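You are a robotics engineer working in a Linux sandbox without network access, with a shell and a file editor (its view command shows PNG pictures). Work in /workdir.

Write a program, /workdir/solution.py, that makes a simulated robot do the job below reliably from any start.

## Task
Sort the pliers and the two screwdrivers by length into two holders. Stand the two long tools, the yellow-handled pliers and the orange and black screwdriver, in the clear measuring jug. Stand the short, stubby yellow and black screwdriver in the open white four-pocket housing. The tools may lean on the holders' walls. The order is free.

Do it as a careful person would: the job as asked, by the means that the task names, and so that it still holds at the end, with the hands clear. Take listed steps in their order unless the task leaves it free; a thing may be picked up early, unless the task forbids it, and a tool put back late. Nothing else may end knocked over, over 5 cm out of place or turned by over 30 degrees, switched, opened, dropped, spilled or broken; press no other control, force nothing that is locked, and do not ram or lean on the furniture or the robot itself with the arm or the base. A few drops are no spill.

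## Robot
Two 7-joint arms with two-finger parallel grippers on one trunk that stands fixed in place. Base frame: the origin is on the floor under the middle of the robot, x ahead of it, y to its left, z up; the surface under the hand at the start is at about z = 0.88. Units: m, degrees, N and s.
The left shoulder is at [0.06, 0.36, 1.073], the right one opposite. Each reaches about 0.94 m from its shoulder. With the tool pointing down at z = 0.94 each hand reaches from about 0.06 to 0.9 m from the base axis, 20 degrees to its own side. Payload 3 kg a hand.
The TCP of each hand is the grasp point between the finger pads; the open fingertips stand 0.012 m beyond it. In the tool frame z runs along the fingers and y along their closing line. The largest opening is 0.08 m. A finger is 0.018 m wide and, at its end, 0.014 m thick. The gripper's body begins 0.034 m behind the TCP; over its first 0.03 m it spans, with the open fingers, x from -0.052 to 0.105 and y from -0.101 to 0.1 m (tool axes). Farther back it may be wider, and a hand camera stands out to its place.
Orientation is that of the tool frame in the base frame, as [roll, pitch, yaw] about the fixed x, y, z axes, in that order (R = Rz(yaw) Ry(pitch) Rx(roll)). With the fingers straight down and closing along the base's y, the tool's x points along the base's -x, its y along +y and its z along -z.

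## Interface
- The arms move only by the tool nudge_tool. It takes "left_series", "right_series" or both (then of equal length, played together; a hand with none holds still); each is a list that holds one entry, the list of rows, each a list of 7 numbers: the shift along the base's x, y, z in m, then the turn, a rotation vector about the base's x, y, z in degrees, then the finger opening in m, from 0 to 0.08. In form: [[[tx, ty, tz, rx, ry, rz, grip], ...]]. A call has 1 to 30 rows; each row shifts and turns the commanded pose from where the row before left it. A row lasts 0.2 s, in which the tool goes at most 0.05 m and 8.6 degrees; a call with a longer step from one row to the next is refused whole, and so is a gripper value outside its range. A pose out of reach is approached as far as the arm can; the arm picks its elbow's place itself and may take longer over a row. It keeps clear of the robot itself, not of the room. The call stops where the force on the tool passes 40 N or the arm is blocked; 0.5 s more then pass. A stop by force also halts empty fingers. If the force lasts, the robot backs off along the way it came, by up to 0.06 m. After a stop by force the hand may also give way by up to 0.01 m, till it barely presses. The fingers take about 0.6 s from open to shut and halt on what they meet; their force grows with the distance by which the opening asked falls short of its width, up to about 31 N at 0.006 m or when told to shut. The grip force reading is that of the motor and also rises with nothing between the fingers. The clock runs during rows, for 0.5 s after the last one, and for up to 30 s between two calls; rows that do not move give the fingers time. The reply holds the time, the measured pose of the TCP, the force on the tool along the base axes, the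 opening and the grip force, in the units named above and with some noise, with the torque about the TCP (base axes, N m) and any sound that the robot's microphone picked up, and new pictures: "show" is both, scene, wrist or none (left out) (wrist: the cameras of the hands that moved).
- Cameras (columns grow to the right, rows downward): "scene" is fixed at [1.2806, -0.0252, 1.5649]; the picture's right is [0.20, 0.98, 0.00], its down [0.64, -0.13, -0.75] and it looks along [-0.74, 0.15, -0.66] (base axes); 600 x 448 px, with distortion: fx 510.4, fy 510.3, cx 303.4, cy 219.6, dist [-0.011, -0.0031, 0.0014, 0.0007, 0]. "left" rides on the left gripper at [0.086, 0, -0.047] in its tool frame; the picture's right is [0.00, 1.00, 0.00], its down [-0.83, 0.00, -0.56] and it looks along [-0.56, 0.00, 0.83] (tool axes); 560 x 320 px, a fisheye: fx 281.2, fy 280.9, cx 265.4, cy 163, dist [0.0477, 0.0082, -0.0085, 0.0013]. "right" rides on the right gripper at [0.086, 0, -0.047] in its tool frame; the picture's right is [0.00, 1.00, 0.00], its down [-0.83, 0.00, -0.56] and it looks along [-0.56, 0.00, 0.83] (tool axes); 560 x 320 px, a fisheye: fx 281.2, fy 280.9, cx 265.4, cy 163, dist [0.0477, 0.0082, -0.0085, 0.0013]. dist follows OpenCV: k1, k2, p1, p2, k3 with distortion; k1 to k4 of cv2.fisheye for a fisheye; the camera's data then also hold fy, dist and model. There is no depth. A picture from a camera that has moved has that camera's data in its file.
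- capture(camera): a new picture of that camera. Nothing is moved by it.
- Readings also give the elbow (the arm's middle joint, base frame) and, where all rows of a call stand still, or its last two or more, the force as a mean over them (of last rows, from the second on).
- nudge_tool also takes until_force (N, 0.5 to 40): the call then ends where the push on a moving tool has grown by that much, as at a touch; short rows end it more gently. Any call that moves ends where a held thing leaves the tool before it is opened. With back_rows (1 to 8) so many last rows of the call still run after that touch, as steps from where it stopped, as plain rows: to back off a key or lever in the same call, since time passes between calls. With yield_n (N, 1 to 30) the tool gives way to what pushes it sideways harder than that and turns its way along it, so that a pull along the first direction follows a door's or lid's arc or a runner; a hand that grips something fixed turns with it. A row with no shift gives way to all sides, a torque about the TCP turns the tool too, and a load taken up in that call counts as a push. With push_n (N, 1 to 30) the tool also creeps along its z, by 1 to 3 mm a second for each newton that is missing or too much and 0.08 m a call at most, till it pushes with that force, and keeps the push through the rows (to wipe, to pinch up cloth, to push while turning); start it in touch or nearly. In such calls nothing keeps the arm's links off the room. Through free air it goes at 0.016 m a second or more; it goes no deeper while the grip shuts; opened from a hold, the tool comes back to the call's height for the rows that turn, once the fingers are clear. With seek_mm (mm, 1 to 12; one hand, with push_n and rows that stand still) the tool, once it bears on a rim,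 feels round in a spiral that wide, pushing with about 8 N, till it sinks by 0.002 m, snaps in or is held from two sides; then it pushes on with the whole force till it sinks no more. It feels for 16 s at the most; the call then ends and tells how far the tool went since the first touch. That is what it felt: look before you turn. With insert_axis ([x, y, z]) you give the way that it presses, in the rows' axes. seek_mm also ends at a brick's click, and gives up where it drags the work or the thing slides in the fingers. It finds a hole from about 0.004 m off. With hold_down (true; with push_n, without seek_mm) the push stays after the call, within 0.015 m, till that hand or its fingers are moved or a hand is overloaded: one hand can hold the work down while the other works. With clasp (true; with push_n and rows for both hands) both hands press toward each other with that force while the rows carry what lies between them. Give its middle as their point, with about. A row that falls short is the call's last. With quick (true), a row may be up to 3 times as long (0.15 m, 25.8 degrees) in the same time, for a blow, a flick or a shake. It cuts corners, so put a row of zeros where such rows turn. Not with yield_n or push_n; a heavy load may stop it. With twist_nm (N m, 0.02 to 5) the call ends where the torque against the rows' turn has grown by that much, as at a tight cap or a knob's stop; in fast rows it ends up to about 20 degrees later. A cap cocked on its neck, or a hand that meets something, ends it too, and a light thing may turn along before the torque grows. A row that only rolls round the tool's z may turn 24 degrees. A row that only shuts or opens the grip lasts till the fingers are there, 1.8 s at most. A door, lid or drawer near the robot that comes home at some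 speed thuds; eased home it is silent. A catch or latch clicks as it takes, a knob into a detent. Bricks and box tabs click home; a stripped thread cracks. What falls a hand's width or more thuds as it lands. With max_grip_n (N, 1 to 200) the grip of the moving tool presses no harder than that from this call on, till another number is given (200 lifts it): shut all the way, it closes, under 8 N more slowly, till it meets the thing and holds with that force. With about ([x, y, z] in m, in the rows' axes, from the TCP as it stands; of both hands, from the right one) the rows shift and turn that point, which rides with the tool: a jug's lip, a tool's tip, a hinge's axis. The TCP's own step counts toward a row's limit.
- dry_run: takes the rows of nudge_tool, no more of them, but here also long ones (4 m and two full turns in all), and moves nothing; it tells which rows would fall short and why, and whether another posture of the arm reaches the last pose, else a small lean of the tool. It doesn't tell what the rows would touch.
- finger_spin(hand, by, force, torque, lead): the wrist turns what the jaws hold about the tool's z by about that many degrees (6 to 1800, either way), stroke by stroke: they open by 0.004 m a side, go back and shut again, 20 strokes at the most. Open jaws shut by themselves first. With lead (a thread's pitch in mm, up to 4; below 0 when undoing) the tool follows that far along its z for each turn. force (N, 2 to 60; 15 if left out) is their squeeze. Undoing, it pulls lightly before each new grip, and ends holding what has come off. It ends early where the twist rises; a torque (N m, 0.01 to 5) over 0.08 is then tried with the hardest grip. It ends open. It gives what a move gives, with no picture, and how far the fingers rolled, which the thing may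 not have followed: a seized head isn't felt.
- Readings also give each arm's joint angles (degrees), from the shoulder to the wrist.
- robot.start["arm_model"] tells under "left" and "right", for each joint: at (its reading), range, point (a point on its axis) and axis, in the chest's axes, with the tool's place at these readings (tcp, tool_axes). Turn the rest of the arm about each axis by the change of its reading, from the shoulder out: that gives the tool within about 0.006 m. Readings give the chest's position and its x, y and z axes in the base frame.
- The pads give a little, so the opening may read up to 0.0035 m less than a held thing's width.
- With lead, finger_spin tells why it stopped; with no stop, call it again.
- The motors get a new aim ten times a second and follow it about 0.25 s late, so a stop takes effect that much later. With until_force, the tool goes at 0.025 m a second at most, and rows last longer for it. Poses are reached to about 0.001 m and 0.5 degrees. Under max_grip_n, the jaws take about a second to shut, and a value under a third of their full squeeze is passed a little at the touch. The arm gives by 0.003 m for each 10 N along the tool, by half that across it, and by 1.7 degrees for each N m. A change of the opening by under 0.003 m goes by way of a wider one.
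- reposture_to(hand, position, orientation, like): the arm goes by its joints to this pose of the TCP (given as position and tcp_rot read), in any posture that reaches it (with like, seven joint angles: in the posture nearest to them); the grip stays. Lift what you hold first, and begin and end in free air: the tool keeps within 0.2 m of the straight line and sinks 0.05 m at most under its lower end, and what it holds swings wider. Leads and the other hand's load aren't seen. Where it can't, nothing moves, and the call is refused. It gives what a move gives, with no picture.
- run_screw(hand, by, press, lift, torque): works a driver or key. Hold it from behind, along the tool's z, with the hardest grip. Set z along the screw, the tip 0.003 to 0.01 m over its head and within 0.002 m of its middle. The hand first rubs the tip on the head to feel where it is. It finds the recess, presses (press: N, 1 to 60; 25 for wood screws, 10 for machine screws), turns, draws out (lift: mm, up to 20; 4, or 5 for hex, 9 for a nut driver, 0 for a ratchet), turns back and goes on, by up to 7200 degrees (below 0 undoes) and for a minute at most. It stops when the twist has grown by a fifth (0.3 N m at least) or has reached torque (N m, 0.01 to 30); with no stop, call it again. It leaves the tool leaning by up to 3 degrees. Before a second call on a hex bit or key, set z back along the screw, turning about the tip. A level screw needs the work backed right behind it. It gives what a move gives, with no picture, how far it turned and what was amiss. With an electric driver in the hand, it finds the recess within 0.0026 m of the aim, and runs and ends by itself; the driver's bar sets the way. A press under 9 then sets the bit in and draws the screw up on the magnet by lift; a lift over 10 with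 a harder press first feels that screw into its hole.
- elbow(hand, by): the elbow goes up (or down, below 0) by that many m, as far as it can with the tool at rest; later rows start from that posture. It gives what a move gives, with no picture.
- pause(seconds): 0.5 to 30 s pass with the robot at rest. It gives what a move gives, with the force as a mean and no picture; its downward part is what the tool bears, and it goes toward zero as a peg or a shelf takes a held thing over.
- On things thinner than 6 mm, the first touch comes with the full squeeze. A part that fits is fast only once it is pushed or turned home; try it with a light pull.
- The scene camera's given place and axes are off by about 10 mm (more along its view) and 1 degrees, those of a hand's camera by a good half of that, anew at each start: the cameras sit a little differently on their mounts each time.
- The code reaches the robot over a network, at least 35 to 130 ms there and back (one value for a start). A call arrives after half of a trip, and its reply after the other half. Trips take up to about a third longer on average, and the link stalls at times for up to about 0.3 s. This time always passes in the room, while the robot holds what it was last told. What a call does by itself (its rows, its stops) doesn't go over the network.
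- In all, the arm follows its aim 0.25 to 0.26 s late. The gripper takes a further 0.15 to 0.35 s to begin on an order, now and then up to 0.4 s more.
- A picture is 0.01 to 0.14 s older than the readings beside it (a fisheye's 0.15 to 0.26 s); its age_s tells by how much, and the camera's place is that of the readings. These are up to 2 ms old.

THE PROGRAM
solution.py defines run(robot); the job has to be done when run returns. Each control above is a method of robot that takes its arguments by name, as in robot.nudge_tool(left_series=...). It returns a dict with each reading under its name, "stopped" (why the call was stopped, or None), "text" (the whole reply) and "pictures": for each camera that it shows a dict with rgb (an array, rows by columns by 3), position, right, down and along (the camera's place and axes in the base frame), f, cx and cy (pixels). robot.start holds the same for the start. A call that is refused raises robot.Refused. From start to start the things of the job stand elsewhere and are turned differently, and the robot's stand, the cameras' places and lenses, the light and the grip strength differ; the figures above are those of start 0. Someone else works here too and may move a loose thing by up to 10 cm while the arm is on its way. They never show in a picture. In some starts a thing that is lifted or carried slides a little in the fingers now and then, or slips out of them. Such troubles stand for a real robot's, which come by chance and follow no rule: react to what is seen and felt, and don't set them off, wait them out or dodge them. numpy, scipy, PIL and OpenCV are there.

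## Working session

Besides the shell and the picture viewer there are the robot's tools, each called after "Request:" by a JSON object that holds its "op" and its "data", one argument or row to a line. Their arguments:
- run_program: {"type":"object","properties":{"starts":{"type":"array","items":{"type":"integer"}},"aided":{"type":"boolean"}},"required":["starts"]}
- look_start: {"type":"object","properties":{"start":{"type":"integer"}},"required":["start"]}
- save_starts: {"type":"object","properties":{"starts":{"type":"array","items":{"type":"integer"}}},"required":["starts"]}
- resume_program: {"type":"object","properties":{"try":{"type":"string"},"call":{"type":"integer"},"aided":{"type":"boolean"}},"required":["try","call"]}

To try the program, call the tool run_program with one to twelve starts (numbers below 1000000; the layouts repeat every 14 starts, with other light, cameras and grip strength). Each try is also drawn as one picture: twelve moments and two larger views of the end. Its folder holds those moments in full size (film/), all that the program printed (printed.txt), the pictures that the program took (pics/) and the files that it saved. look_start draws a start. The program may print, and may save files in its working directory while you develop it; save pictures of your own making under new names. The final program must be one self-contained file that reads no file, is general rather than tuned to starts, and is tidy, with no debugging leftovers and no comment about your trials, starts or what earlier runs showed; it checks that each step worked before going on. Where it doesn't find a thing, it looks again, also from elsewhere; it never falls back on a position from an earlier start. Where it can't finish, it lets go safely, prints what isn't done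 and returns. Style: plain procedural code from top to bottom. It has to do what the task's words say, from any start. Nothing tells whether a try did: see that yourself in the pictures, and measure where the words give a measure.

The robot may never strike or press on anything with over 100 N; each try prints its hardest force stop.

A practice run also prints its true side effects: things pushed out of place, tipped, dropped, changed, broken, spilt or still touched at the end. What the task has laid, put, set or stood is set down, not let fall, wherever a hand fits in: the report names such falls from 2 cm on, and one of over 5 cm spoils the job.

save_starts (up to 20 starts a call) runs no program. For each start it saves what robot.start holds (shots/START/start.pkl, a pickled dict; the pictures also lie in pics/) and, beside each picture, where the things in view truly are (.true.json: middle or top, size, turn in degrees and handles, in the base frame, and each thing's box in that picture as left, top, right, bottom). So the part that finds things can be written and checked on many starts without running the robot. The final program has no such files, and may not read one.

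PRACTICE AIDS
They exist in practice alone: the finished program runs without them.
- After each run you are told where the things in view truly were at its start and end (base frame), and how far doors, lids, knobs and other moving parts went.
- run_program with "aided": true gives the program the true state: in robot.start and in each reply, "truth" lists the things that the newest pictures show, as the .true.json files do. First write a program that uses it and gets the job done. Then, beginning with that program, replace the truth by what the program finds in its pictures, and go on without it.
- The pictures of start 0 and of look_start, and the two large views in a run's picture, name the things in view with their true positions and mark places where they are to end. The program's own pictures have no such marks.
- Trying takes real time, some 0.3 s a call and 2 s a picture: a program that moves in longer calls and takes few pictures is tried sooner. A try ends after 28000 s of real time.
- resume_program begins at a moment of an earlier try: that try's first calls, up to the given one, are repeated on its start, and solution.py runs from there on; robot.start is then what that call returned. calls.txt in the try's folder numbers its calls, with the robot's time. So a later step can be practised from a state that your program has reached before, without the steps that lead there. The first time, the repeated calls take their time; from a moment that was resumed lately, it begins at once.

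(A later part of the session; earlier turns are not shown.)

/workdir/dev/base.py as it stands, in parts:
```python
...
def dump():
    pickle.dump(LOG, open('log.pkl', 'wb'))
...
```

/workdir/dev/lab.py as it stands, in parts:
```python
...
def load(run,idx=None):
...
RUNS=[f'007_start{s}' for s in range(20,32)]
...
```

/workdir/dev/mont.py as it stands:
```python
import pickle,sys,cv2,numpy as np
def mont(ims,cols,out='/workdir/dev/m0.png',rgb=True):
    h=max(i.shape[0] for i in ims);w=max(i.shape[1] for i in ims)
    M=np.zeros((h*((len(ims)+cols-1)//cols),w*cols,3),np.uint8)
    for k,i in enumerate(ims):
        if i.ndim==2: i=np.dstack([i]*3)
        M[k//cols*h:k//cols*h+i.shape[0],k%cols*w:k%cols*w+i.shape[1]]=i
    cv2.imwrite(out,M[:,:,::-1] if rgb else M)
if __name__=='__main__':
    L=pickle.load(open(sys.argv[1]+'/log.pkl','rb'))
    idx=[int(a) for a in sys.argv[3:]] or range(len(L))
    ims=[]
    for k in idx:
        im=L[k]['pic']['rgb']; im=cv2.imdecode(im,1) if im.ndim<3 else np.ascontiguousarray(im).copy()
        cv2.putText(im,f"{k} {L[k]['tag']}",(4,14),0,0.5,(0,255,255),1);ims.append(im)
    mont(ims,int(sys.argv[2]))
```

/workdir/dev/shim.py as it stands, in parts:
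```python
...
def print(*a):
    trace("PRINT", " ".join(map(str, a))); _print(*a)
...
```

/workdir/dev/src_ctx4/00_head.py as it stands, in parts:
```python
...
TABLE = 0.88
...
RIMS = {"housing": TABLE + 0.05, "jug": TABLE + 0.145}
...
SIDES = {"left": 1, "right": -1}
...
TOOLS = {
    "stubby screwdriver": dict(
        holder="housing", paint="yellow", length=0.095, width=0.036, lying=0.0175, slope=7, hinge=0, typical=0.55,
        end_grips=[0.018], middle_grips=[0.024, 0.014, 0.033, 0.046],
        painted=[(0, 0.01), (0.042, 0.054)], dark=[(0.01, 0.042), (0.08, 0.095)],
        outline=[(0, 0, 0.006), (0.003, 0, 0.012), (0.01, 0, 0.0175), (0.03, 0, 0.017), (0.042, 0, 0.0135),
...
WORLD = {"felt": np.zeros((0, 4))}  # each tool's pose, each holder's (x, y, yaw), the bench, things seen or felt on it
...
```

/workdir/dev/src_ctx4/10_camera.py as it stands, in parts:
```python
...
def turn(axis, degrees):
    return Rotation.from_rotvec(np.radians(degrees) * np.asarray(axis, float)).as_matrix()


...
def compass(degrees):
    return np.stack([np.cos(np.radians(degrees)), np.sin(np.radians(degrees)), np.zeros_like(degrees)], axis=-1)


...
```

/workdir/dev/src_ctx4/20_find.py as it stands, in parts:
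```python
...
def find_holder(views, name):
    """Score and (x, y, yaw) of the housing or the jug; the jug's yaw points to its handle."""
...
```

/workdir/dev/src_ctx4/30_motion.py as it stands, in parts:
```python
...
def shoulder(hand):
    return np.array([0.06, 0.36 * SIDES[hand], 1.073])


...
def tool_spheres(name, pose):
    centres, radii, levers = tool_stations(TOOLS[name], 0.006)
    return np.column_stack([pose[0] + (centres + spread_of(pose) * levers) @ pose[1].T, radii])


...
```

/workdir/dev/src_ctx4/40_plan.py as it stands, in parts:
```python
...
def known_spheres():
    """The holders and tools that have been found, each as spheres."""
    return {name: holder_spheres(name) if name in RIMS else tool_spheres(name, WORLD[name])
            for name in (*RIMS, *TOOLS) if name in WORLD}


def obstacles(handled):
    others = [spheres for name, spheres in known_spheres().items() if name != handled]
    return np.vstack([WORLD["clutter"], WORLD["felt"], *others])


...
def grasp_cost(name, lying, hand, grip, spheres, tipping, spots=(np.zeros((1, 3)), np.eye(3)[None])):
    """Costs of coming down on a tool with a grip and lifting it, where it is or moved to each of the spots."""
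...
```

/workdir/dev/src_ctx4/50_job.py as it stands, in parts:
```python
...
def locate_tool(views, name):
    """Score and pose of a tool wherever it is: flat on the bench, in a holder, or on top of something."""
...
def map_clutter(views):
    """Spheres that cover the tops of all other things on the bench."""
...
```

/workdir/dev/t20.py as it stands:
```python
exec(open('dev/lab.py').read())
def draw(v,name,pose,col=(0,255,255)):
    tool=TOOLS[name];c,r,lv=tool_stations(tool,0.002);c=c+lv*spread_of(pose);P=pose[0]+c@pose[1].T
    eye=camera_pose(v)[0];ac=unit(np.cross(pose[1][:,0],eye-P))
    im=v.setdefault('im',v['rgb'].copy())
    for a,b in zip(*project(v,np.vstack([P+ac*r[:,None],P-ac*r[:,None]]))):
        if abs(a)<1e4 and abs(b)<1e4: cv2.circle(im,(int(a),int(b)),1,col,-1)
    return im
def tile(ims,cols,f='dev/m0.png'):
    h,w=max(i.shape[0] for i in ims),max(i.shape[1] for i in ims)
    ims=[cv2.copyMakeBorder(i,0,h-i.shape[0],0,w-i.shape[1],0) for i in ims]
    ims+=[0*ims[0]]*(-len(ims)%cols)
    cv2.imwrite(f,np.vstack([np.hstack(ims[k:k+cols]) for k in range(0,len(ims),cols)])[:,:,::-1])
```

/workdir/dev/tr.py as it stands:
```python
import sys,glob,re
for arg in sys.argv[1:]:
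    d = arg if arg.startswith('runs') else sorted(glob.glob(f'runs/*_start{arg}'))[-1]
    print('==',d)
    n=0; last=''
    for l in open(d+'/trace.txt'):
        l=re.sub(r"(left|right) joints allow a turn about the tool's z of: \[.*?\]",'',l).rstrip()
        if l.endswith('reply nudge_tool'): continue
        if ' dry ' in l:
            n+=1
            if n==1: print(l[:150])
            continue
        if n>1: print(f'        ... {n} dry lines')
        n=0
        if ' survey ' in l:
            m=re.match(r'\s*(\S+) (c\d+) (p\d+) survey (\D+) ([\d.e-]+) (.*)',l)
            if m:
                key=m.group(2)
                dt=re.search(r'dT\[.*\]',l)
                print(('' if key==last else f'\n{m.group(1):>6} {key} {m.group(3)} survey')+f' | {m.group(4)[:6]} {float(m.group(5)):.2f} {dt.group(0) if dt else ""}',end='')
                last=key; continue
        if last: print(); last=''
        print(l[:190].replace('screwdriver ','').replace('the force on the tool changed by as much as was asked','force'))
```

View /workdir/runs/023_start66/film.png

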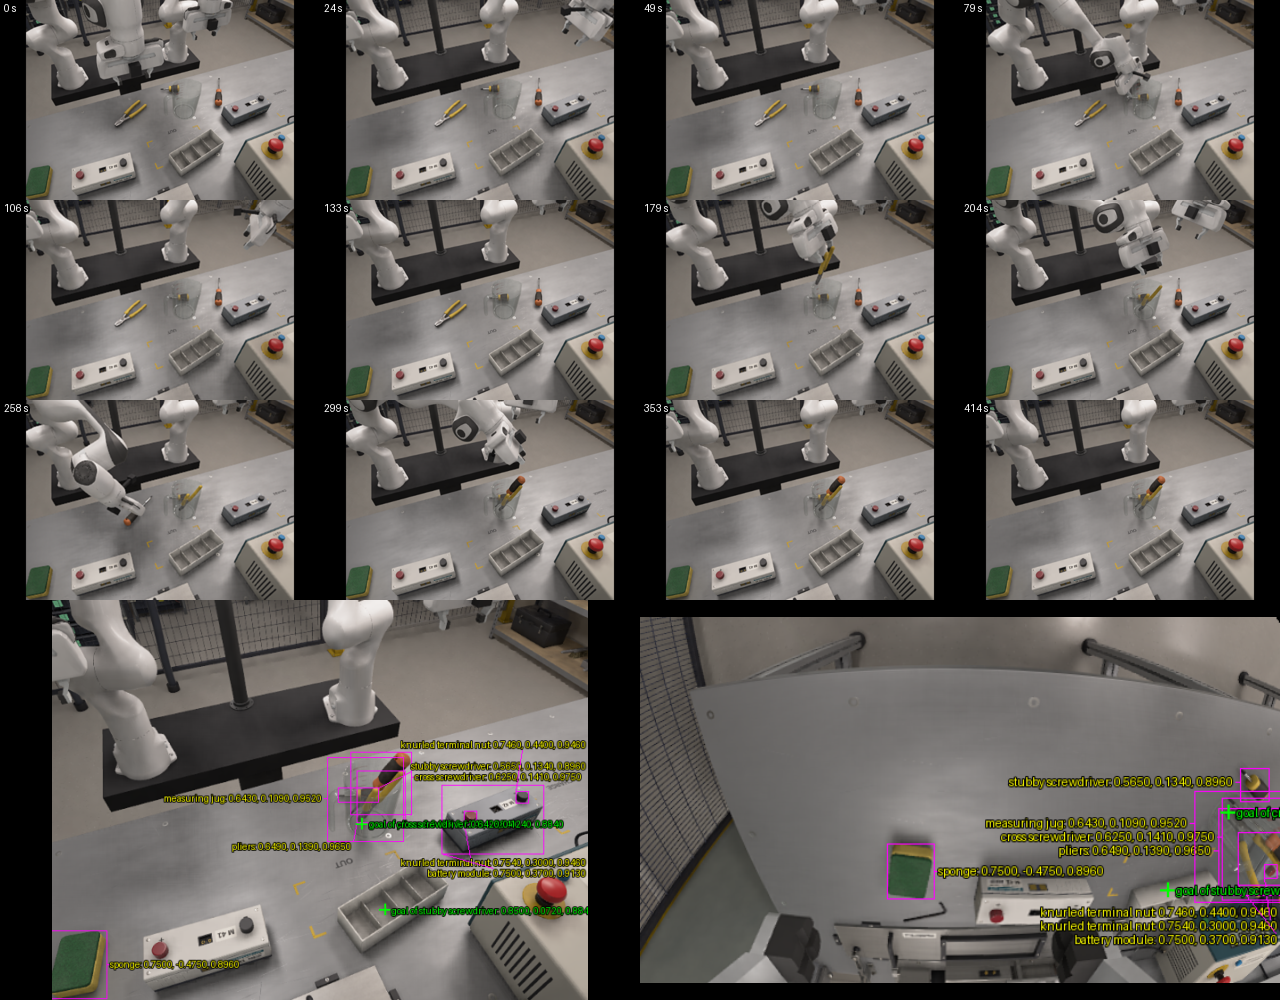

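```bash
cd /workdir; python3 dev/tr.py 54 | cut -c1-170 | grep -v " ways "
```

```text
== runs/023_start54

  47.5 c31 p13 survey | housin 0.49  | jug 0.38  | stubby 1.47 dT[-1  2 -4] | pliers 1.02 dT[-3 -7  0] | long s 1.09 dT[ 0  3 -4]
  47.5 c33 p13 way stubby (right (0.018 0 0 45) None)
  69.0 c37 p14 confirm stubby 1.889 [0.5523 0.0819 0.8975 yaw -42.0 inc 7.0] 0.00179 0.1015  dT[-3  1 -4]
  74.5 c40 p15 confirm stubby 1.875 [0.5502 0.0831 0.8975 yaw -40.4 inc 7.0] 0.002372 1.626  dT[-4  4 -4]
  76.3 c41 p15 shut stubby 0.0352 28.1
  79.5 c43 p15 stance stubby right [0.6855 -0.1099 0.9781 yaw 29.4 inc 82.0] (235.8 2.303e-11 -38.4) 18
  87.5 c49 p18 held stubby 1.239 [0.6922 -0.1097 1.0439 yaw 54.8 inc 86.1] [0.6950 -0.1057 1.0418 yaw -85.5 inc 89.9] 1.03 0.002685 3.981  dT[1 3 4] dE[2 4 2] Tinc 83
  87.5 c49 p18 holder housing 0.3713 [ 0.732  -0.0319 74.493 ] 0.000118  T[0.732, -0.033] 74.0
  92.9 c52 p18 lowered stubby [-0.      0.0001  0.0085] False
  92.9 c55 p21 holder housing 0.2726 [ 0.7317 -0.0323 74.5538] 0.0006224  T[0.732, -0.033] 74.0
  92.9 c56 p21 reply nudge_tool stopped in row 5 (right hand): force; the commanded
  94.8 c56 p21 touch stubby [ 0.0005 -0.0007  0.0028]
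  98.4 c57 p21 leant stubby [ 0.     -0.0007  0.0003] (0.19 0.05 1.46)
 104.0 c63 p24 standing stubby 0.9002 [0.6803 -0.1233 0.9756 yaw 45.1 inc 74.5] True  dT[ 1 -2 -1] Tinc 84
 111.3 c71 p24 way pliers (right (0.075 0 -10 0) [0.5862 0.0533 0.8880 yaw -127.2 inc -0.0])
 121.3 c74 p25 confirm pliers 1.055 [0.7608 -0.2523 0.8880 yaw 171.5 inc -0.0] 0.001828 0.4213  dT[-5 -6  0]
 126.8 c77 p26 confirm pliers 1.092 [0.7630 -0.2535 0.8880 yaw 170.6 inc -0.0 sp 0.0] 0.002433 0.8831  dT[-2 -5  0]
 128.9 c78 p26 shut pliers 0.0147 28.4
 128.9 c78 p26 PRINT The fingers did not shut on the pliers.
 176.8 c108 p38 reply reposture_to

 180.0 c109 p39 survey | housin 0.51  | jug 0.38  | stubby 0.81 dT[3 2 0] | pliers 1.01 dT[-2 -7  0] | long s 1.10 dT[ 1  3 -4]
 180.0 c113 p39 way pliers (right (0.135 0 0 -12) [0.6056 0.1115 0.8880 yaw -119.3 inc -0.0])
 204.0 c116 p40 confirm pliers 1.041 [0.7651 -0.2255 0.8880 yaw 176.6 inc -0.0 sp 0.1] 0.001544 0.2009  dT[-3 -5  0]
 204.0 c117 p40 reply nudge_tool stopped in row 11 (right hand): force; the commanded
 208.7 c118 p41 confirm pliers 0.2976 [0.7540 -0.2386 0.8880 yaw 165.0 inc -0.0 sp 0.3] 0.01718 11.56  dT[-12  -1   0]
 208.7 c118 p41 PRINT Not seen where expected: the pliers.

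 255.2 c147 p54 survey | housin 0.46  | jug 0.37  | stubby 0.80 dT[2 1 0] | pliers 0.99 dT[-2 -7  0] | long s 1.12 dT[ 1  3 -4]
 255.2 c151 p54 way pliers (right (0.09 25 0 -12) [0.5781 0.0766 0.8880 yaw -124.1 inc -0.0])
 278.6 c154 p55 confirm pliers 1.051 [0.7640 -0.2258 0.8880 yaw 176.4 inc -0.0] 0.002433 0.6439  dT[-4 -5  0]
 284.3 c157 p56 confirm pliers 1.01 [0.7700 -0.2228 0.8880 yaw 176.2 inc -0.0 sp 0.8] 0.006652 0.2635  dT[ 2 -2  0]
 286.2 c158 p56 shut pliers 0.0502 27.9
 294.6 c163 p56 laid pliers [-0.     -0.0004 -0.0002]
 298.2 c166 p57 confirm pliers 1.051 [0.5658 0.0899 0.8880 yaw -115.7 inc -0.0] 0.01812 8.328  dT[ 5 -5  0]
 302.6 c170 p57 way pliers (left (0.022 0 0 45) None)
 311.8 c173 p58 confirm pliers 1.098 [0.5672 0.0939 0.8880 yaw -115.7 inc -0.0] 0.00426 0.06693  dT[ 7 -1  0]
 317.4 c176 p59 confirm pliers 1.111 [0.5669 0.0926 0.8880 yaw -115.7 inc -0.0] 0.001278 0.02656  dT[ 6 -2  0]
 319.4 c177 p59 shut pliers 0.0543 27.7
 323.4 c179 p59 stance pliers left [0.8216 0.1795 1.0553 yaw 173.2 inc 81.9] (177.2 -0.5594 -36.94) 17
 333.5 c186 p62 held pliers 0.9628 [0.8457 0.1761 1.2080 yaw 171.5 inc 81.2] [0.8436 0.1762 1.2108 yaw 171.0 inc 81.9] 0.9262 0.002889 0.6633  dT[-1 -7  1] dE[-3 -7  3] T
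 333.5 c186 p62 holder jug 0.2431 [  0.8103   0.1823 281.3658] 0.002632  T[0.81, 0.178] 3.0
 341.9 c188 p62 lowered pliers [0.0007 0.0002 0.007 ] False
 341.9 c191 p65 holder jug 0.2068 [0.8097 0.1815 3.7338] 0.00199  T[0.81, 0.178] 3.0
 341.9 c192 p65 reply nudge_tool stopped in row 5 (left hand): force; the commanded p
 343.8 c192 p65 touch pliers [ 0.0002 -0.0004  0.0037]
 348.8 c198 p68 standing pliers 1.01 [0.8487 0.1805 1.0494 yaw -171.1 inc 72.9 sp 8.2] True  dT[ -2 -14   1] Tinc 74
 357.2 c204 p68 way long (left (0.028 0 0 26) None)
 362.9 c207 p69 confirm long 1.13 [0.6378 0.2419 0.8965 yaw -147.3 inc 3.3] 0.001859 1.263  dT[ 3  3 -4]
 368.7 c210 p70 confirm long 1.092 [0.6368 0.2425 0.8965 yaw -147.0 inc 3.3] 0.001197 0.2857  dT[ 2  3 -4]
 370.8 c211 p70 shut long 0.033 28.9
 374.0 c213 p70 stance long left [0.7775 0.1492 1.0814 yaw 74.2 inc 75.3] (107.8 -8.223 -48.53) 21
 384.9 c220 p73 held long 1.137 [0.7635 0.1057 1.2721 yaw 72.9 inc 76.4] [0.7651 0.1017 1.2702 yaw 75.5 inc 75.5] 0.9625 0.002874 1.101  dT[ 1 -2  4] dE[ 2 -5  2] Tinc 72
 384.9 c220 p73 holder jug 0.2481 [ 0.8106  0.1819 60.2369] 0.002274  T[0.81, 0.179] 3.0
 395.7 c223 p73 lowered long [-0.0002 -0.0007  0.0083] False
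 395.7 c226 p76 holder jug 0.0991 [0.8124 0.1826 3.1367] 0.003607  T[0.81, 0.179] 3.0
 395.7 c226 p76 PRINT The long did not go into the jug as expected.

 431.4 c246 p83 survey | housin 0.43  | jug 0.21  | stubby 0.69 dT[0 2 0] | pliers 0.89 dT[ -2 -14   2]
 431.4 c247 p83 stance long left [0.7924 0.1447 1.0826 yaw 93.0 inc 76.8] (123.6 -6.792 -49.37) 19
 446.0 c254 p86 held long 1.147 [0.7929 0.1042 1.2740 yaw 92.7 inc 76.8] [0.7944 0.1023 1.2730 yaw 93.3 inc 76.6] 0.9858 0.002153 0.2699  dT[ 1 -3  4] dE[ 2 -4  3] Tinc 7
 446.0 c254 p86 holder jug 0.2266 [  0.8116   0.182  419.5419] 0.0004291  T[0.81, 0.179] 3.0
 457.8 c258 p86 lowered long [ 0.0009 -0.0008  0.0072] False
 457.8 c261 p89 holder jug 0.1154 [  0.8072   0.1777 673.2385] 0.006111  T[0.81, 0.179] 3.0
 457.8 c261 p89 PRINT The long did not go into the jug as expected.

 493.7 c281 p96 survey | housin 0.43  | jug 0.22  | stubby 0.69 dT[1 3 0] | pliers 0.88 dT[ -2 -14   2]
 493.7 c282 p96 stance long left [0.7882 0.1438 1.0831 yaw 88.2 inc 77.4] (127.4 -8.047 -50.97) 19
 508.3 c289 p99 held long 1.13 [0.7858 0.1031 1.2684 yaw 87.7 inc 77.8] [0.7872 0.1013 1.2680 yaw 89.2 inc 77.4] 1.04 0.001527 0.4881  dT[ 2 -2  4] dE[ 3 -3  3] Tinc 76
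 508.3 c289 p99 holder jug 0.2301 [  0.8108   0.1827 756.0672] 0.00209  T[0.81, 0.179] 3.0
 519.0 c292 p99 lowered long [ 0.0004 -0.0011  0.0074] False
 519.0 c295 p102 holder jug 0.1524 [  0.8128   0.1812 687.2022] 0.0003597  T[0.81, 0.179] 3.0
 519.0 c296 p102 reply nudge_tool stopped in row 4 (left hand): force; the commanded p
 520.7 c296 p102 touch long [ 0.0001 -0.0003  0.0041]
 525.9 c302 p105 standing long 0.8937 [0.8145 0.1205 1.0618 yaw 51.0 inc 60.6] True  dT[ 37 -13   0] Tinc 59

 576.2 c333 p118 survey | housin 0.48  | jug 0.26  | stubby 0.80 dT[ 3 -2 -1] | pliers 0.64 dT[  0 -16   1] | long s 0.89 dT[-1 -2  0]
 576.2 c333 p118 PRINT Done: stand the stubby in the housing.
 576.2 c333 p118 PRINT Done: stand the pliers in the jug.
 576.2 c333 p118 PRINT Done: stand the long in the jug.
 576.2 c333 p118 end 857.5
```

```bash
cd /workdir; python3 dev/tr.py 51 53 | cut -c1-170 | grep -v " ways \| holder \|reply nudge_tool stopped in row . (.*force"
```

```text
== runs/023_start51

  48.1 c31 p13 survey | housin 0.58  | jug 0.38  | stubby 1.29 dT[-1 -1 -4] | pliers 1.06 dT[0 7 0] | long s 1.27 dT[ 0 -3 -4]
  48.1 c33 p13 way stubby (left (0.018 0 0 45) None)
  69.5 c37 p14 confirm stubby 1.719 [0.4689 -0.1046 0.8975 yaw 46.2 inc 7.0] 0.0004589 0.06672  dT[ 0 -1 -4]
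  69.5 c38 p14 reply nudge_tool stopped in row 11 (left hand): force; the commanded
  74.4 c39 p15 confirm stubby 1.975 [0.4703 -0.1077 0.8975 yaw 48.1 inc 7.0] 0.00345 1.977  dT[ 0 -3 -4]
  74.4 c39 p15 PRINT Something is in the way of the fingers at the stubby screwdriver.

 124.6 c69 p28 survey | housin 0.58  | jug 0.39  | stubby 1.39 dT[-1 -2 -4] | pliers 1.06 dT[0 7 0] | long s 1.26 dT[ 0 -2 -4]
 124.6 c73 p28 way stubby (left (0.046 0 0 25) [0.5284 -0.0392 0.8975 yaw 39.1 inc 7.0])
 148.1 c77 p29 confirm stubby 1.854 [0.4691 -0.1054 0.8975 yaw 47.6 inc 7.0] 0.001191 1.439  dT[-1 -1 -4]
 153.7 c80 p30 confirm stubby 1.848 [0.4707 -0.1008 0.8975 yaw 45.4 inc 7.0] 0.004945 2.231  dT[ 2  3 -4]
 155.7 c81 p30 shut stubby 0.0293 21.8
 156.9 c84 p30 reply nudge_tool stopped in row 7 (left hand): the held thing left the tool; the commanded pose is now the measured o
 159.1 c84 p30 PRINT Slipped out of the left hand: the stubby screwdriver.

 208.7 c114 p43 survey | housin 0.56  | jug 0.40  | stubby 1.44 dT[-1 -1 -4] | pliers 1.06 dT[0 7 0] | long s 1.27 dT[ 0 -3 -4]
 208.7 c116 p43 way stubby (left (0.018 0 0 36) None)
 230.6 c120 p44 confirm stubby 1.71 [0.4839 -0.0868 0.8975 yaw 49.3 inc 7.0] 0.001354 0.04892  dT[ 0  0 -4]
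 236.3 c123 p45 confirm stubby 1.998 [0.4831 -0.0881 0.8975 yaw 49.2 inc 7.0] 0.001552 0.1008  dT[-1 -1 -4]
 238.3 c124 p45 shut stubby 0.0353 21.6
 241.5 c126 p45 stance stubby left [0.6498 -0.0607 0.9781 yaw -16.9 inc 82.0] (123.6 -3.299e-11 -46.6) 17
 249.1 c132 p48 held stubby 1.325 [0.6599 -0.0581 1.0419 yaw -60.2 inc 86.7] [0.6636 -0.0637 1.0407 yaw -102.3 inc 89.7] 0.86 0.0042 3.121  dT[ 0 -1  1] dE[ 3 -4  0] Tinc
 255.6 c136 p48 lowered stubby [0.0007 0.0004 0.0073] False
 257.9 c140 p51 touch stubby [ 0.0012 -0.0012  0.0006]
 261.5 c141 p51 leant stubby [0.0004 0.0001 0.0002] (0.03 -0.09 2.06)
 267.2 c147 p54 standing stubby 1.07 [0.6419 -0.0537 0.9760 yaw -22.2 inc 75.6] True  dT[-3  1  4] Tinc 69
 275.4 c155 p54 way pliers (right (0.075 180 0 0) [0.5315 0.0181 0.8880 yaw 55.6 inc -0.0])
 285.3 c158 p55 confirm pliers 1.105 [0.5151 -0.2399 0.8880 yaw 7.4 inc -0.0] 0.0008539 0.1134  dT[-1  7  0]
 290.9 c161 p56 confirm pliers 1.048 [0.5153 -0.2396 0.8880 yaw 7.4 inc -0.0] 0.0004112 0.03143  dT[-1  8  0]
 293.0 c162 p56 shut pliers 0.0513 22.3
 293.0 c163 p56 reply nudge_tool stopped in row 3 (right hand): the held thing left the tool; the commanded pose is now the measured
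 295.2 c163 p56 PRINT Slipped out of the right hand: the pliers.
 320.2 c179 p62 reply reposture_to

 344.7 c193 p69 survey | housin 0.54  | jug 0.37  | stubby 1.00 dT[-1  2  2] | pliers 1.06 dT[-1  7  0] | long s 1.25 dT[ 0 -3 -4]
 344.7 c197 p69 way pliers (right (0.075 0 0 0) [0.5273 0.0496 0.8880 yaw 16.1 inc -0.0])
 375.0 c201 p70 confirm pliers 1.051 [0.5153 -0.2408 0.8880 yaw 9.5 inc -0.0] 0.001382 0.1868  dT[1 7 0]
 380.5 c204 p71 confirm pliers 1.09 [0.5163 -0.2407 0.8880 yaw 9.4 inc -0.0] 0.001076 0.1062  dT[2 7 0]
 382.7 c205 p71 shut pliers 0.051 21.9
 392.2 c211 p71 laid pliers [ 0.0005 -0.0006 -0.0008]
 395.9 c214 p72 confirm pliers 1.051 [0.5276 0.0491 0.8880 yaw 15.8 inc -0.0] 0.0005537 0.3358  dT[1 8 0]
 404.4 c219 p72 way pliers (left (0.022 0 0 36) None)
 417.2 c223 p73 confirm pliers 1.093 [0.5264 0.0487 0.8880 yaw 16.0 inc -0.0] 0.001277 0.1957  dT[0 8 0]
 422.7 c226 p74 confirm pliers 1.111 [0.5255 0.0486 0.8880 yaw 15.7 inc -0.0] 0.0008994 0.2882  dT[-1  7  0]
 424.7 c227 p74 shut pliers 0.0542 22.1
 424.7 c228 p74 reply nudge_tool stopped in row 9 (left hand): the held thing left the tool; the commanded pose is now the measured o
 427.1 c228 p74 PRINT Slipped out of the left hand: the pliers.

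 476.9 c258 p87 survey | housin 0.54  | jug 0.39  | stubby 1.01 dT[-3  0  3] | pliers 1.05 dT[-2  7  0] | long s 1.29 dT[ 0 -3 -4]
 476.9 c260 p87 way pliers (left (0.022 0 0 45) None)
 503.0 c264 p88 confirm pliers 1.099 [0.5215 0.0445 0.8880 yaw 20.7 inc -0.0] 0.0003087 0.1976  dT[-2  7  0]
 508.9 c267 p89 confirm pliers 1.111 [0.5212 0.0450 0.8880 yaw 20.4 inc -0.0] 0.0005297 0.244  dT[-2  7  0]
 510.9 c268 p89 shut pliers 0.0544 22.3
 514.9 c270 p89 stance pliers left [0.8481 0.1484 1.0562 yaw 156.7 inc 84.3] (161.5 -0.4686 -39.57) 27
 527.3 c277 p92 held pliers 1.031 [0.8603 0.1427 1.2097 yaw 157.1 inc 87.0] [0.8614 0.1423 1.2109 yaw 159.3 inc 84.2] 0.9532 0.003501 2.856  dT[-3 -7 -2] dE[-6 -6  0] Tin
 536.7 c280 p92 lowered pliers [ 0.0008 -0.0011  0.0087] False
 538.9 c284 p95 touch pliers [-0.0003 -0.0003  0.0037]
 544.0 c290 p98 standing pliers 0.7932 [0.8664 0.1379 1.0531 yaw 136.8 inc 77.8 sp 12.6] True  dT[ -7 -17   1] Tinc 80
 552.7 c296 p98 way long (left (0.028 0 0 45) None)
 561.1 c300 p99 confirm long 1.624 [0.4499 0.1411 0.8965 yaw 76.2 inc 3.3] 0.0009476 0.3826  dT[ 0 -2 -4]
 566.6 c303 p100 confirm long 0.9502 [0.4463 0.1419 0.8965 yaw 73.5 inc 3.3] 0.003628 2.703  dT[ 1 -2 -4]
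 568.8 c304 p100 shut long 0.0329 22.3
 568.8 c305 p100 reply nudge_tool stopped in row 12 (left hand): the held thing left the tool; the commanded pose is now the measured
 571.7 c305 p100 PRINT Slipped out of the left hand: the long screwdriver.

 618.9 c334 p113 survey | housin 0.53  | jug 0.29  | stubby 1.01 dT[-3  1  3] | pliers 0.92 dT[ -7 -17   1] | long s 1.19 dT[ 3 -3 -2]
 618.9 c336 p113 way long (left (0.028 0 0 36) None)
 641.8 c340 p114 confirm long 1.079 [0.4151 0.1328 0.8965 yaw 69.9 inc 3.3] 0.0008116 0.2099  dT[ 3 -4 -2]
 647.2 c343 p115 confirm long 1.014 [0.4192 0.1317 0.8965 yaw 72.1 inc 3.3] 0.00421 2.195  dT[ 3 -3 -2]
 649.6 c344 p115 shut long 0.0294 22.2
 652.9 c346 p115 stance long left [0.8104 0.1251 1.0856 yaw 72.5 inc 81.2] (142 -8.284 -47.9) 21
 664.2 c353 p118 held long 1.211 [0.7983 0.0984 1.2792 yaw 65.1 inc 81.5] [0.8017 0.0958 1.2793 yaw 71.7 inc 81.2] 1.033 0.002491 1.033  dT[3 3 2] dE[5 2 3] Tinc 85
 676.3 c357 p118 lowered long [ 0.0001 -0.0017  0.0083] False
 678.9 c361 p121 touch long [-0.0003 -0.0016  0.0024]
 684.1 c367 p124 standing long 0.8162 [0.8384 0.0949 1.0762 yaw 109.2 inc 70.4] True  dT[6 1 0] Tinc 70

 735.2 c398 p137 survey | housin 0.53  | jug 0.26  | stubby 1.01 dT[-3  1  2] | pliers 0.64 dT[ -6 -17   0] | long s 0.92 dT[6 0 0]
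 735.2 c398 p137 PRINT Done: stand the stubby in the housing.
 735.2 c398 p137 PRINT Done: stand the pliers in the jug.
 735.2 c398 p137 PRINT Done: stand the long in the jug.
 735.2 c398 p137 end 1015
== runs/023_start53

  46.1 c31 p13 survey | housin 0.39  | jug 0.41  | stubby 1.46 dT[ 1 -2 -4] | pliers 1.00 dT[1 7 0] | long s 1.39 dT[ 2 -2 -4]
  46.1 c33 p13 way stubby (left (0.018 0 0 45) None)
  66.6 c37 p14 confirm stubby 1.744 [0.5506 -0.0689 0.8975 yaw 61.8 inc 7.0] 0.0008606 0.01861  dT[ 0 -1 -4]
  72.0 c40 p15 confirm stubby 1.981 [0.5482 -0.0686 0.8975 yaw 59.7 inc 7.0] 0.002505 2.1  dT[-1 -2 -4]
  73.9 c41 p15 shut stubby 0.0356 29.2
  77.0 c43 p15 stance stubby left [0.6556 -0.0397 0.9781 yaw -20.9 inc 82.0] (153.3 -5.165e-12 -37.8) 19
  85.8 c50 p18 held stubby 1.433 [0.6650 -0.0447 1.0411 yaw -29.5 inc 88.3] [0.6662 -0.0453 1.0392 yaw -48.4 inc 89.8] 1.251 0.001927 1.513  dT[ 4 -2  3] dE[ 4 -2  1] Tin
  91.8 c54 p18 lowered stubby [0.0002 0.0006 0.0082] False
  93.8 c58 p21 touch stubby [ 0.0001 -0.0004  0.0014]
  97.3 c59 p21 leant stubby [ 0.0004 -0.0005  0.0001] (0.15 0.34 1.75)
 103.0 c65 p24 standing stubby 1.057 [0.6511 -0.0337 0.9763 yaw -31.2 inc 76.4] True  dT[ 4  0 -1] Tinc 90
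 110.6 c71 p24 way pliers (right (0.022 0 0 45) None)
 124.7 c75 p25 confirm pliers 1.096 [0.5282 -0.3249 0.8880 yaw 6.7 inc -0.0] 0.000682 0.07184  dT[1 6 0]
 124.7 c76 p25 reply nudge_tool right hand out of reach, approached as far as the arm can: row 7 (row 7: joint 6 at its end (1 is at
 128.0 c76 p25 SHORT right (0.03068 0.4615) (-17.9 8.7 21.6 160.8 0.1 -33.4 -184.4)
 128.0 c77 p26 confirm pliers 1.094 [0.5283 -0.3243 0.8880 yaw 7.1 inc -0.0] 0.0005291 0.3362  dT[1 7 0]
 128.0 c77 p26 PRINT Something is in the way of the fingers at the pliers.

 177.4 c107 p39 survey | housin 0.41  | jug 0.41  | stubby 0.96 dT[4 5 0] | pliers 1.00 dT[1 7 0] | long s 1.37 dT[ 1 -2 -4]
 177.4 c111 p39 way pliers (right (0.09 180 0 0) [0.6484 -0.2666 0.8880 yaw 123.1 inc -0.0])
 200.7 c114 p40 confirm pliers 1.106 [0.5267 -0.3244 0.8880 yaw 6.9 inc -0.0] 0.001661 0.0404  dT[0 7 0]
 206.1 c117 p41 confirm pliers 0.9089 [0.5181 -0.3267 0.8880 yaw 7.6 inc -0.0] 0.00884 0.708  dT[-9  6  0]
 208.2 c118 p41 shut pliers 0.0483 28.7
 217.7 c124 p41 laid pliers [-0.0006  0.0003  0.0006]
 221.2 c127 p42 confirm pliers 1.106 [0.6484 -0.2667 0.8880 yaw 123.2 inc -0.0] 0.000166 0.09334  dT[-6 -3  0]
 227.4 c132 p42 way pliers (right (0.017 0 0 45) None)
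 237.2 c135 p43 confirm pliers 1.101 [0.6485 -0.2668 0.8880 yaw 123.4 inc -0.0] 9.443e-05 0.2389  dT[-6 -4  0]
 242.6 c138 p44 confirm pliers 1.108 [0.6490 -0.2669 0.8880 yaw 123.4 inc -0.0] 0.0005228 0.05708  dT[-6 -4  0]
 244.4 c139 p44 shut pliers 0.0542 28.8
 248.4 c141 p44 stance pliers right [0.7705 0.1453 1.0551 yaw 18.3 inc 81.5] (202.1 0.5745 -53.54) 21
 258.7 c148 p47 held pliers 1.022 [0.7510 0.1384 1.2106 yaw 16.1 inc 83.3] [0.7474 0.1370 1.2121 yaw 17.4 inc 81.5] 0.9048 0.002165 1.832  dT[ 4 -7 -2] dE[ 3 -7  0] Tinc 
 267.7 c151 p47 lowered pliers [-0.001  -0.0005  0.0081] False
 269.8 c155 p50 touch pliers [ 0.0007 -0.0006  0.0007]
 274.5 c161 p53 standing pliers 0.8882 [0.7393 0.1238 1.0465 yaw 20.8 inc 70.0 sp 2.3] True  dT[ 10 -17   2] Tinc 66
 283.2 c167 p53 way long (left (0.028 0 0 45) None)
 290.2 c170 p54 confirm long 1.629 [0.5814 0.1785 0.8965 yaw 105.1 inc 3.3] 0.0008387 0.1611  dT[ 1 -1 -4]
 295.6 c173 p55 confirm long 0.987 [0.5847 0.1763 0.8965 yaw 106.6 inc 3.3] 0.003875 1.491  dT[ 2 -4 -4]
 297.5 c174 p55 shut long 0.0326 29.2
 300.7 c176 p55 stance long left [0.7888 0.1835 1.0854 yaw -139.5 inc 80.8] (140.1 9.108 -40.26) 16
 310.4 c183 p58 held long 1.035 [0.8144 0.1992 1.2704 yaw -140.1 inc 81.0] [0.8112 0.2020 1.2709 yaw -140.5 inc 80.9] 0.9766 0.004404 0.07001  dT[ 7 -5  0] dE[ 4 -2  0] T
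 320.8 c186 p58 lowered long [0.0007 0.0014 0.0086] False
 322.7 c190 p61 touch long [ 0.0004 -0.0002  0.0015]
 327.5 c196 p64 standing long 1.142 [0.8004 0.1913 1.0836 yaw -142.2 inc 78.1] True  dT[ 5 -2  0] Tinc 76

 377.9 c227 p77 survey | housin 0.35  | jug 0.27  | stubby 0.96 dT[5 5 0] | pliers 0.53 dT[-12  -9  -4] | long s 1.16 dT[ 5 -3 -1]
 438.6 c258 p89 reply reposture_to

 444.0 c259 p90 survey | pliers 0.79 dT[  5 -12   0]
 444.0 c259 p90 PRINT Done: stand the stubby in the housing.
 444.0 c259 p90 PRINT Done: stand the pliers in the jug.
 444.0 c259 p90 PRINT Done: stand the long in the jug.
 444.0 c259 p90 end 663.9
```

```bash
cd /workdir; ls runs/023_start51 | head; sed -n '36,40p' runs/023_start51/calls.txt | cut -c1-400; echo; sed -n '115,119p' runs/023_start54/calls.txt | cut -c1-400; cat > dev/t30.py <<'E'
exec(open('dev/t20.py').read())
ims=[]
for run,idx,name,hand in (('023_start51',[13,14],'stubby screwdriver','left'),('023_start54',[24,25,39,40],'pliers','right')):
    V,T=load(run,idx)
    for v in V:
        s=v['state']; print(run,s[hand+'_position'],s[hand+'_tcp_rot'],s[hand+'_ft_force'],s[hand+'_moment'],s[hand+'_joint angles'],s[hand+'_elbow'],s['stopped'])
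        ims.append(draw(v,name,v['world'][name]))
tile(ims,2)
E
python3 dev/t30.py
```

```text
calls.txt
film
film.png
log.pkl
mount.pkl
pics
printed.txt
solution.py
trace.txt
36 69.5 s nudge_tool
37 69.6 s capture
38 74.4 s nudge_tool
39 74.5 s capture
40 74.7 s dry_run

115 204.0 s nudge_tool
116 204.1 s capture
117 208.7 s nudge_tool
118 208.8 s capture
119 209.0 s dry_run
023_start51 [0.4839, -0.0909, 0.9909] [179.7, -45.0, 46.6] [-0.2, 0.5, 0.4] [0.02, -0.01, -0.01] [34.4, 26.7, 28.5, 100.5, -55.4, 81.8, -49.7] [0.2113, 0.2115, 1.3237] None
023_start51 [0.4786, -0.0918, 0.8952] [-179.8, -44.7, 46.2] [-0.8, -0.1, 0.8] [0.0, -0.01, 0.01] [36.2, 35.1, 25.9, 101.6, -59.5, 76.5, -42.5] [0.2329, 0.1853, 1.289] stopped in row 11 (left hand): the force on the tool changed by as much as was asked; the commanded pose now lies on the row's line, as far along as the tool got
023_start54 [0.6892, -0.243, 0.9918] [169.6, -0.1, 171.6] [1.0, 0.2, -0.6] [0.03, -0.01, 0.0] [-42.8, 32.0, 58.2, 105.7, -20.9, 54.4, 30.7] [0.2606, -0.4474, 1.3188] None
023_start54 [0.6869, -0.2411, 0.9021] [170.1, -0.3, 171.6] [-0.8, 0.6, -0.6] [0.01, 0.02, 0.02] [-37.5, 39.0, 51.0, 108.4, -27.8, 45.8, 34.0] [0.2882, -0.456, 1.2851] None
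023_start54 [0.6296, -0.2213, 0.9882] [-179.9, 11.8, 177.1] [0.3, -0.5, 0.2] [0.0, 0.03, -0.02] [11.2, 7.4, 3.1, 125.6, -6.8, 35.9, 22.2] [0.1781, -0.3337, 1.3768] None
023_start54 [0.6328, -0.2164, 0.8939] [-179.9, 11.8, 176.5] [0.1, 0.4, 0.9] [0.05, -0.01, 0.01] [12.2, 18.2, 1.8, 126.8, -10.2, 24.1, 26.3] [0.2333, -0.3209, 1.347] stopped in row 11 (right hand): the force on the tool changed by as much as was asked; the commanded pose now lies on the row's line, as far along as the tool got
```

View /workdir/dev/m0.png

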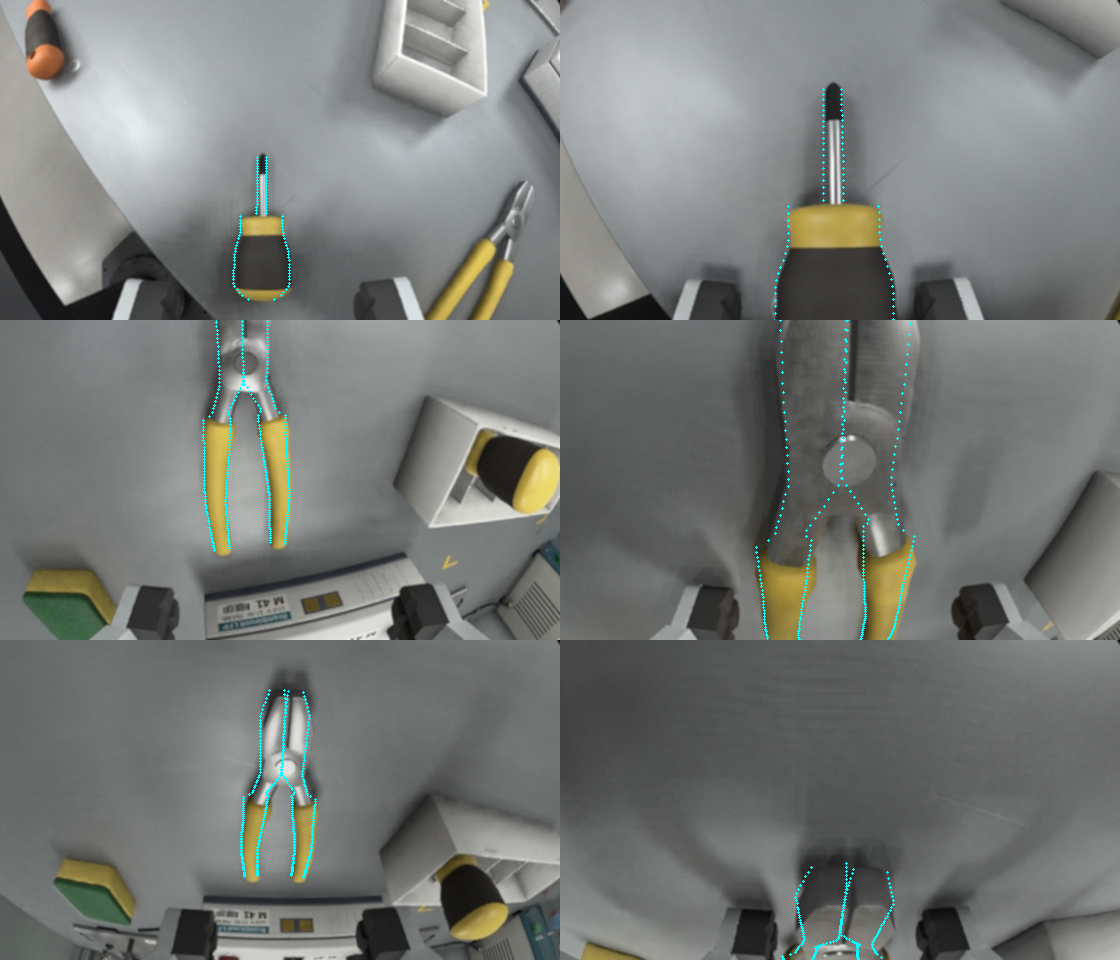

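```bash
cd /workdir; cat > dev/mkworlds.py <<'E'
# fresh WORLD pickles from the first survey of runs
exec(open('dev/lab.py').read())
for run in RUNS+['023_start66','023_start51','023_start53','023_start54']:
    f=f'dev/w_{run}.pkl'
    if os.path.exists(f): continue
    V,T=load(run,range(13))
    WORLD.clear(); WORLD['felt']=np.zeros((0,4))
    out=[]
    for n in RIMS:
        s,WORLD[n]=find_holder(V,n); out.append(round(s,2))
    for n in TOOLS:
        s,WORLD[n]=locate_tool(V,n); out.append(round(s,2))
    WORLD['clutter']=map_clutter(V)
    e=np.vstack(list(known_spheres().values()))[:,:2]; WORLD['bench']=e.min(0),e.max(0)
    pickle.dump(dict(WORLD),open(f,'wb')); print(run,out,WORLD['bench'],flush=True)
E
time python3 dev/mkworlds.py
```

```text
007_start20 [0.51, 0.41, 1.5, 0.99, 1.37] (array([ 0.4923, -0.4053]), array([0.8647, 0.3571]))
007_start21 [0.56, 0.4, 1.23, 1.04, 1.34] (array([ 0.4674, -0.3308]), array([0.9144, 0.4242]))
007_start22 [0.49, 0.39, 1.56, 1.02, 1.38] (array([ 0.4686, -0.4307]), array([0.9502, 0.2889]))
007_start23 [0.52, 0.38, 1.56, 1.07, 1.37] (array([ 0.4514, -0.2603]), array([0.8992, 0.336 ]))
007_start24 [0.52, 0.36, 1.44, 1.07, 1.41] (array([ 0.4731, -0.1835]), array([0.904 , 0.3933]))
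007_start25 [0.34, 0.41, 1.39, 1.0, 1.34] (array([ 0.5294, -0.3425]), array([0.849 , 0.3713]))
007_start26 [0.56, 0.4, 1.5, 1.03, 1.05] (array([ 0.467 , -0.2737]), array([0.9054, 0.2369]))
007_start27 [0.51, 0.34, 1.53, 1.04, 1.28] (array([ 0.5726, -0.227 ]), array([0.9799, 0.4564]))
007_start28 [0.54, 0.35, 1.42, 1.04, 1.46] (array([ 0.4917, -0.2422]), array([0.8882, 0.5221]))
007_start29 [0.51, 0.43, 1.45, 1.04, 1.37] (array([ 0.4741, -0.2082]), array([0.8292, 0.296 ]))
007_start30 [0.46, 0.38, 1.23, 1.02, 1.31] (array([ 0.5878, -0.2984]), array([1.0177, 0.4028]))
007_start31 [0.52, 0.34, 1.4, 1.02, 1.27] (array([ 0.5745, -0.3196]), array([0.9951, 0.3978]))
023_start66 [0.51, 0.38, 1.24, 1.05, 1.34] (array([ 0.475 , -0.1841]), array([0.904 , 0.3922]))
023_start51 [0.58, 0.38, 1.27, 1.06, 1.27] (array([ 0.4508, -0.2601]), array([0.8993, 0.3353]))
023_start53 [0.39, 0.41, 1.46, 1.0, 1.38] (array([ 0.5289, -0.3444]), array([0.8499, 0.3712]))
023_start54 [0.49, 0.38, 1.47, 1.02, 1.08] (array([ 0.4646, -0.273 ]), array([0.9055, 0.2378]))
real	1m37.266s
user	1m42.250s
sys	0m3.744s
```

```bash
cd /workdir; cat > dev/t31.py <<'E'
exec(open('dev/lab.py').read())
rng=np.random.default_rng(1)
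def foot_gap(name,pose):
    s=tool_spheres(name,pose); others=[WORLD['clutter']]+[v for k,v in known_spheres().items() if k not in(name,'jug')]
    o=np.vstack(others); g=(cdist(s[:,:2],o[:,:2])-s[:,3:]-o[:,3]).min()
    gj=(np.linalg.norm(s[:,:2]-WORLD['jug'][:2],axis=1)-s[:,3]).min()-0.046
    x,y,yaw=WORLD['housing']; loc=(s[:,:3]-(x,y,0))@turn(Z,yaw)
    if ((np.abs(loc[:,0])<.1)&(np.abs(loc[:,1])<.037)).any(): g=-1
    return min(g,gj),('jug' if gj<g else 'other')
cases=[]
for run in RUNS:
    W=pickle.load(open(f'dev/w_{run}.pkl','rb'))
    for name in TOOLS:
        n=0
        while n<40:
            WORLD.clear(); WORLD.update(W)
            kind='shove' if n<25 else 'fall'
            p=W[name]; d=compass(np.array(rng.uniform(0,360)))
            if kind=='shove': pose=(p[0]+d*rng.uniform(.06,.1),p[1],0)
            else:
                R=turn(Z,rng.uniform(0,360)); pose=(np.append(rng.uniform(*W['bench']),p[0][2]),R@p[1],0)
            g,what=foot_gap(name,pose)
            if g<(0.008 if kind=='shove' else 0) or tool_spheres(name,pose)[:,0].min()<W['bench'][0][0]-0.04: continue
            n+=1; cases.append((run,name,kind,pose,g,what))
pickle.dump(cases,open('dev/cases.pkl','wb'))
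def any_grip(name,family):
    sp=obstacles(name)
    for hand,grip in family:
        if np.isfinite(grasp_cost(name,WORLD[name],hand,grip,sp,False)[0]): return hand,grip
bad=[];tot=Counter();t0=time.time()
for c in cases:
    run,name,kind,pose,g,what=c
    WORLD.clear(); WORLD.update(pickle.load(open(f'dev/w_{run}.pkl','rb'))); WORLD[name]=pose
    fam=[(h,(d,side+skew,roll,pitch)) for skew,roll,pitch,d,h,side in product((0,-25,25),(0,) if name=='pliers' else (0,-10,10),(0,-12,25),TOOLS[name]['middle_grips'],SIDES,(0,180)) if abs(skew)/12+abs(roll)/6+.8*bool(pitch)<3]
    fam=[(h,(d,0,0,p)) for h in SIDES for d in TOOLS[name]['end_grips'] for p in (45,36,26)]+fam
    tot[name,kind]+=1
    if not any_grip(name,fam): bad.append(c)
print(time.time()-t0)
for k in tot: print(k,tot[k],Counter(c[5] for c in bad if c[1:3]==k))
pickle.dump(bad,open('dev/bad.pkl','wb'))
E
time python3 dev/t31.py
```

```text
62.01080536842346
('stubby screwdriver', 'shove') 300 Counter({'jug': 10, 'other': 1})
('stubby screwdriver', 'fall') 180 Counter({'other': 38, 'jug': 16})
('pliers', 'shove') 300 Counter({'other': 2})
('pliers', 'fall') 180 Counter({'other': 39, 'jug': 10})
('long screwdriver', 'shove') 300 Counter({'other': 3, 'jug': 1})
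('long screwdriver', 'fall') 180 Counter({'other': 33, 'jug': 13})
real	1m11.702s
user	1m11.763s
sys	0m0.123s
```

```bash
cd /workdir; cat > dev/t32.py <<'E'
exec(open('dev/lab.py').read())
bad=pickle.load(open('dev/bad.pkl','rb'))
res=Counter();still=[];t0=time.time()
EXTRA={'stubby screwdriver':[.018,.033,.046,.07,.085],'pliers':[.017,.04,.075,.135,.158],'long screwdriver':[.018,.05,.09,.125,.16,.19]}
for c in bad:
    run,name,kind,pose,g,what=c
    WORLD.clear(); WORLD.update(pickle.load(open(f'dev/w_{run}.pkl','rb'))); WORLD[name]=pose
    sp=obstacles(name); found=None
    reach=min(np.linalg.norm(tool_spheres(name,pose)[:,:3]-shoulder(h),axis=1).min() for h in SIDES)
    for skew,pitch,d,h,side in product((0,-25,25),(0,25,-25,45,60),EXTRA[name],SIDES,(0,180)):
        if np.isfinite(grasp_cost(name,pose,h,(d,side+skew,0,pitch),sp,False)[0]): found=(h,d,side+skew,pitch); break
    res[name[:4],kind,what,bool(found)]+=1
    if not found: still.append(c)
    if kind=='shove': print(run[-2:],name[:4],what,round(g,3),round(reach,2),found)
print(time.time()-t0)
for k in sorted(res): print(k,res[k])
pickle.dump(still,open('dev/still.pkl','wb'))
E
time python3 dev/t32.py
```

```text
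24 stub jug 0.04 0.56 ('left', 0.085, 155, 45)
24 stub jug 0.023 0.57 ('left', 0.085, -25, -25)
24 stub jug 0.027 0.57 ('left', 0.085, -25, -25)
24 stub jug 0.01 0.58 ('left', 0.085, 180, 45)
24 stub jug 0.013 0.58 ('left', 0.085, 180, 45)
24 stub jug 0.017 0.59 ('left', 0.085, 180, 25)
24 stub jug 0.032 0.56 ('left', 0.085, -25, -25)
24 stub jug 0.049 0.55 ('left', 0.085, -25, -25)
24 stub jug 0.015 0.58 None
24 stub jug 0.017 0.57 ('left', 0.085, -25, -25)
24 long jug 0.035 0.53 ('left', 0.125, 0, 0)
25 stub other 0.01 0.66 ('left', 0.07, 205, 25)
27 plie other 0.009 0.65 None
27 plie other 0.009 0.65 None
27 long other 0.016 0.66 ('left', 0.19, 180, 45)
27 long other 0.017 0.67 ('left', 0.19, 0, 0)
27 long other 0.01 0.67 ('left', 0.19, 180, 45)
40.60685753822327
('long', 'fall', 'jug', False) 9
('long', 'fall', 'jug', True) 4
('long', 'fall', 'other', False) 25
('long', 'fall', 'other', True) 8
('long', 'shove', 'jug', True) 1
('long', 'shove', 'other', True) 3
('plie', 'fall', 'jug', False) 7
('plie', 'fall', 'jug', True) 3
('plie', 'fall', 'other', False) 35
('plie', 'fall', 'other', True) 4
('plie', 'shove', 'other', False) 2
('stub', 'fall', 'jug', False) 13
('stub', 'fall', 'jug', True) 3
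('stub', 'fall', 'other', False) 32
('stub', 'fall', 'other', True) 6
('stub', 'shove', 'jug', False) 1
('stub', 'shove', 'jug', True) 9
('stub', 'shove', 'other', True) 1
real	0m40.952s
user	0m40.998s
sys	0m0.052s
```

```bash
cd /workdir; cat > dev/t33.py <<'E'
exec(open('dev/t20.py').read())
still=pickle.load(open(sys.argv[1],'rb')); ims=[]
for run in RUNS:
    WORLD.clear(); WORLD.update(pickle.load(open(f'dev/w_{run}.pkl','rb')))
    im=np.full((300,480,3),255,np.uint8); px=lambda p:(int((0.62-p[1])*400),int((1.1-p[0])*400))
    for s in WORLD['clutter']: c=int(200-(s[2]-TABLE)*800); cv2.circle(im,px(s),2,(c,c,c),-1)
    for k,S in known_spheres().items():
        for s in S: cv2.circle(im,px(s),max(1,int(s[3]*400)),(90,160,255) if k in RIMS else (170,230,170),-1)
    for c in still:
        if c[0]==run:
            for s in tool_spheres(c[1],c[3]): cv2.circle(im,px(s),max(1,int(s[3]*400)),(255,0,0) if c[2]=='shove' else (255,150,0),-1)
    cv2.putText(im,run[-2:],(5,20),0,.6,(0,0,0)); ims.append(im)
tile(ims,3)
E
python3 dev/t33.py dev/still.pkl
```

```text
(no output)
```

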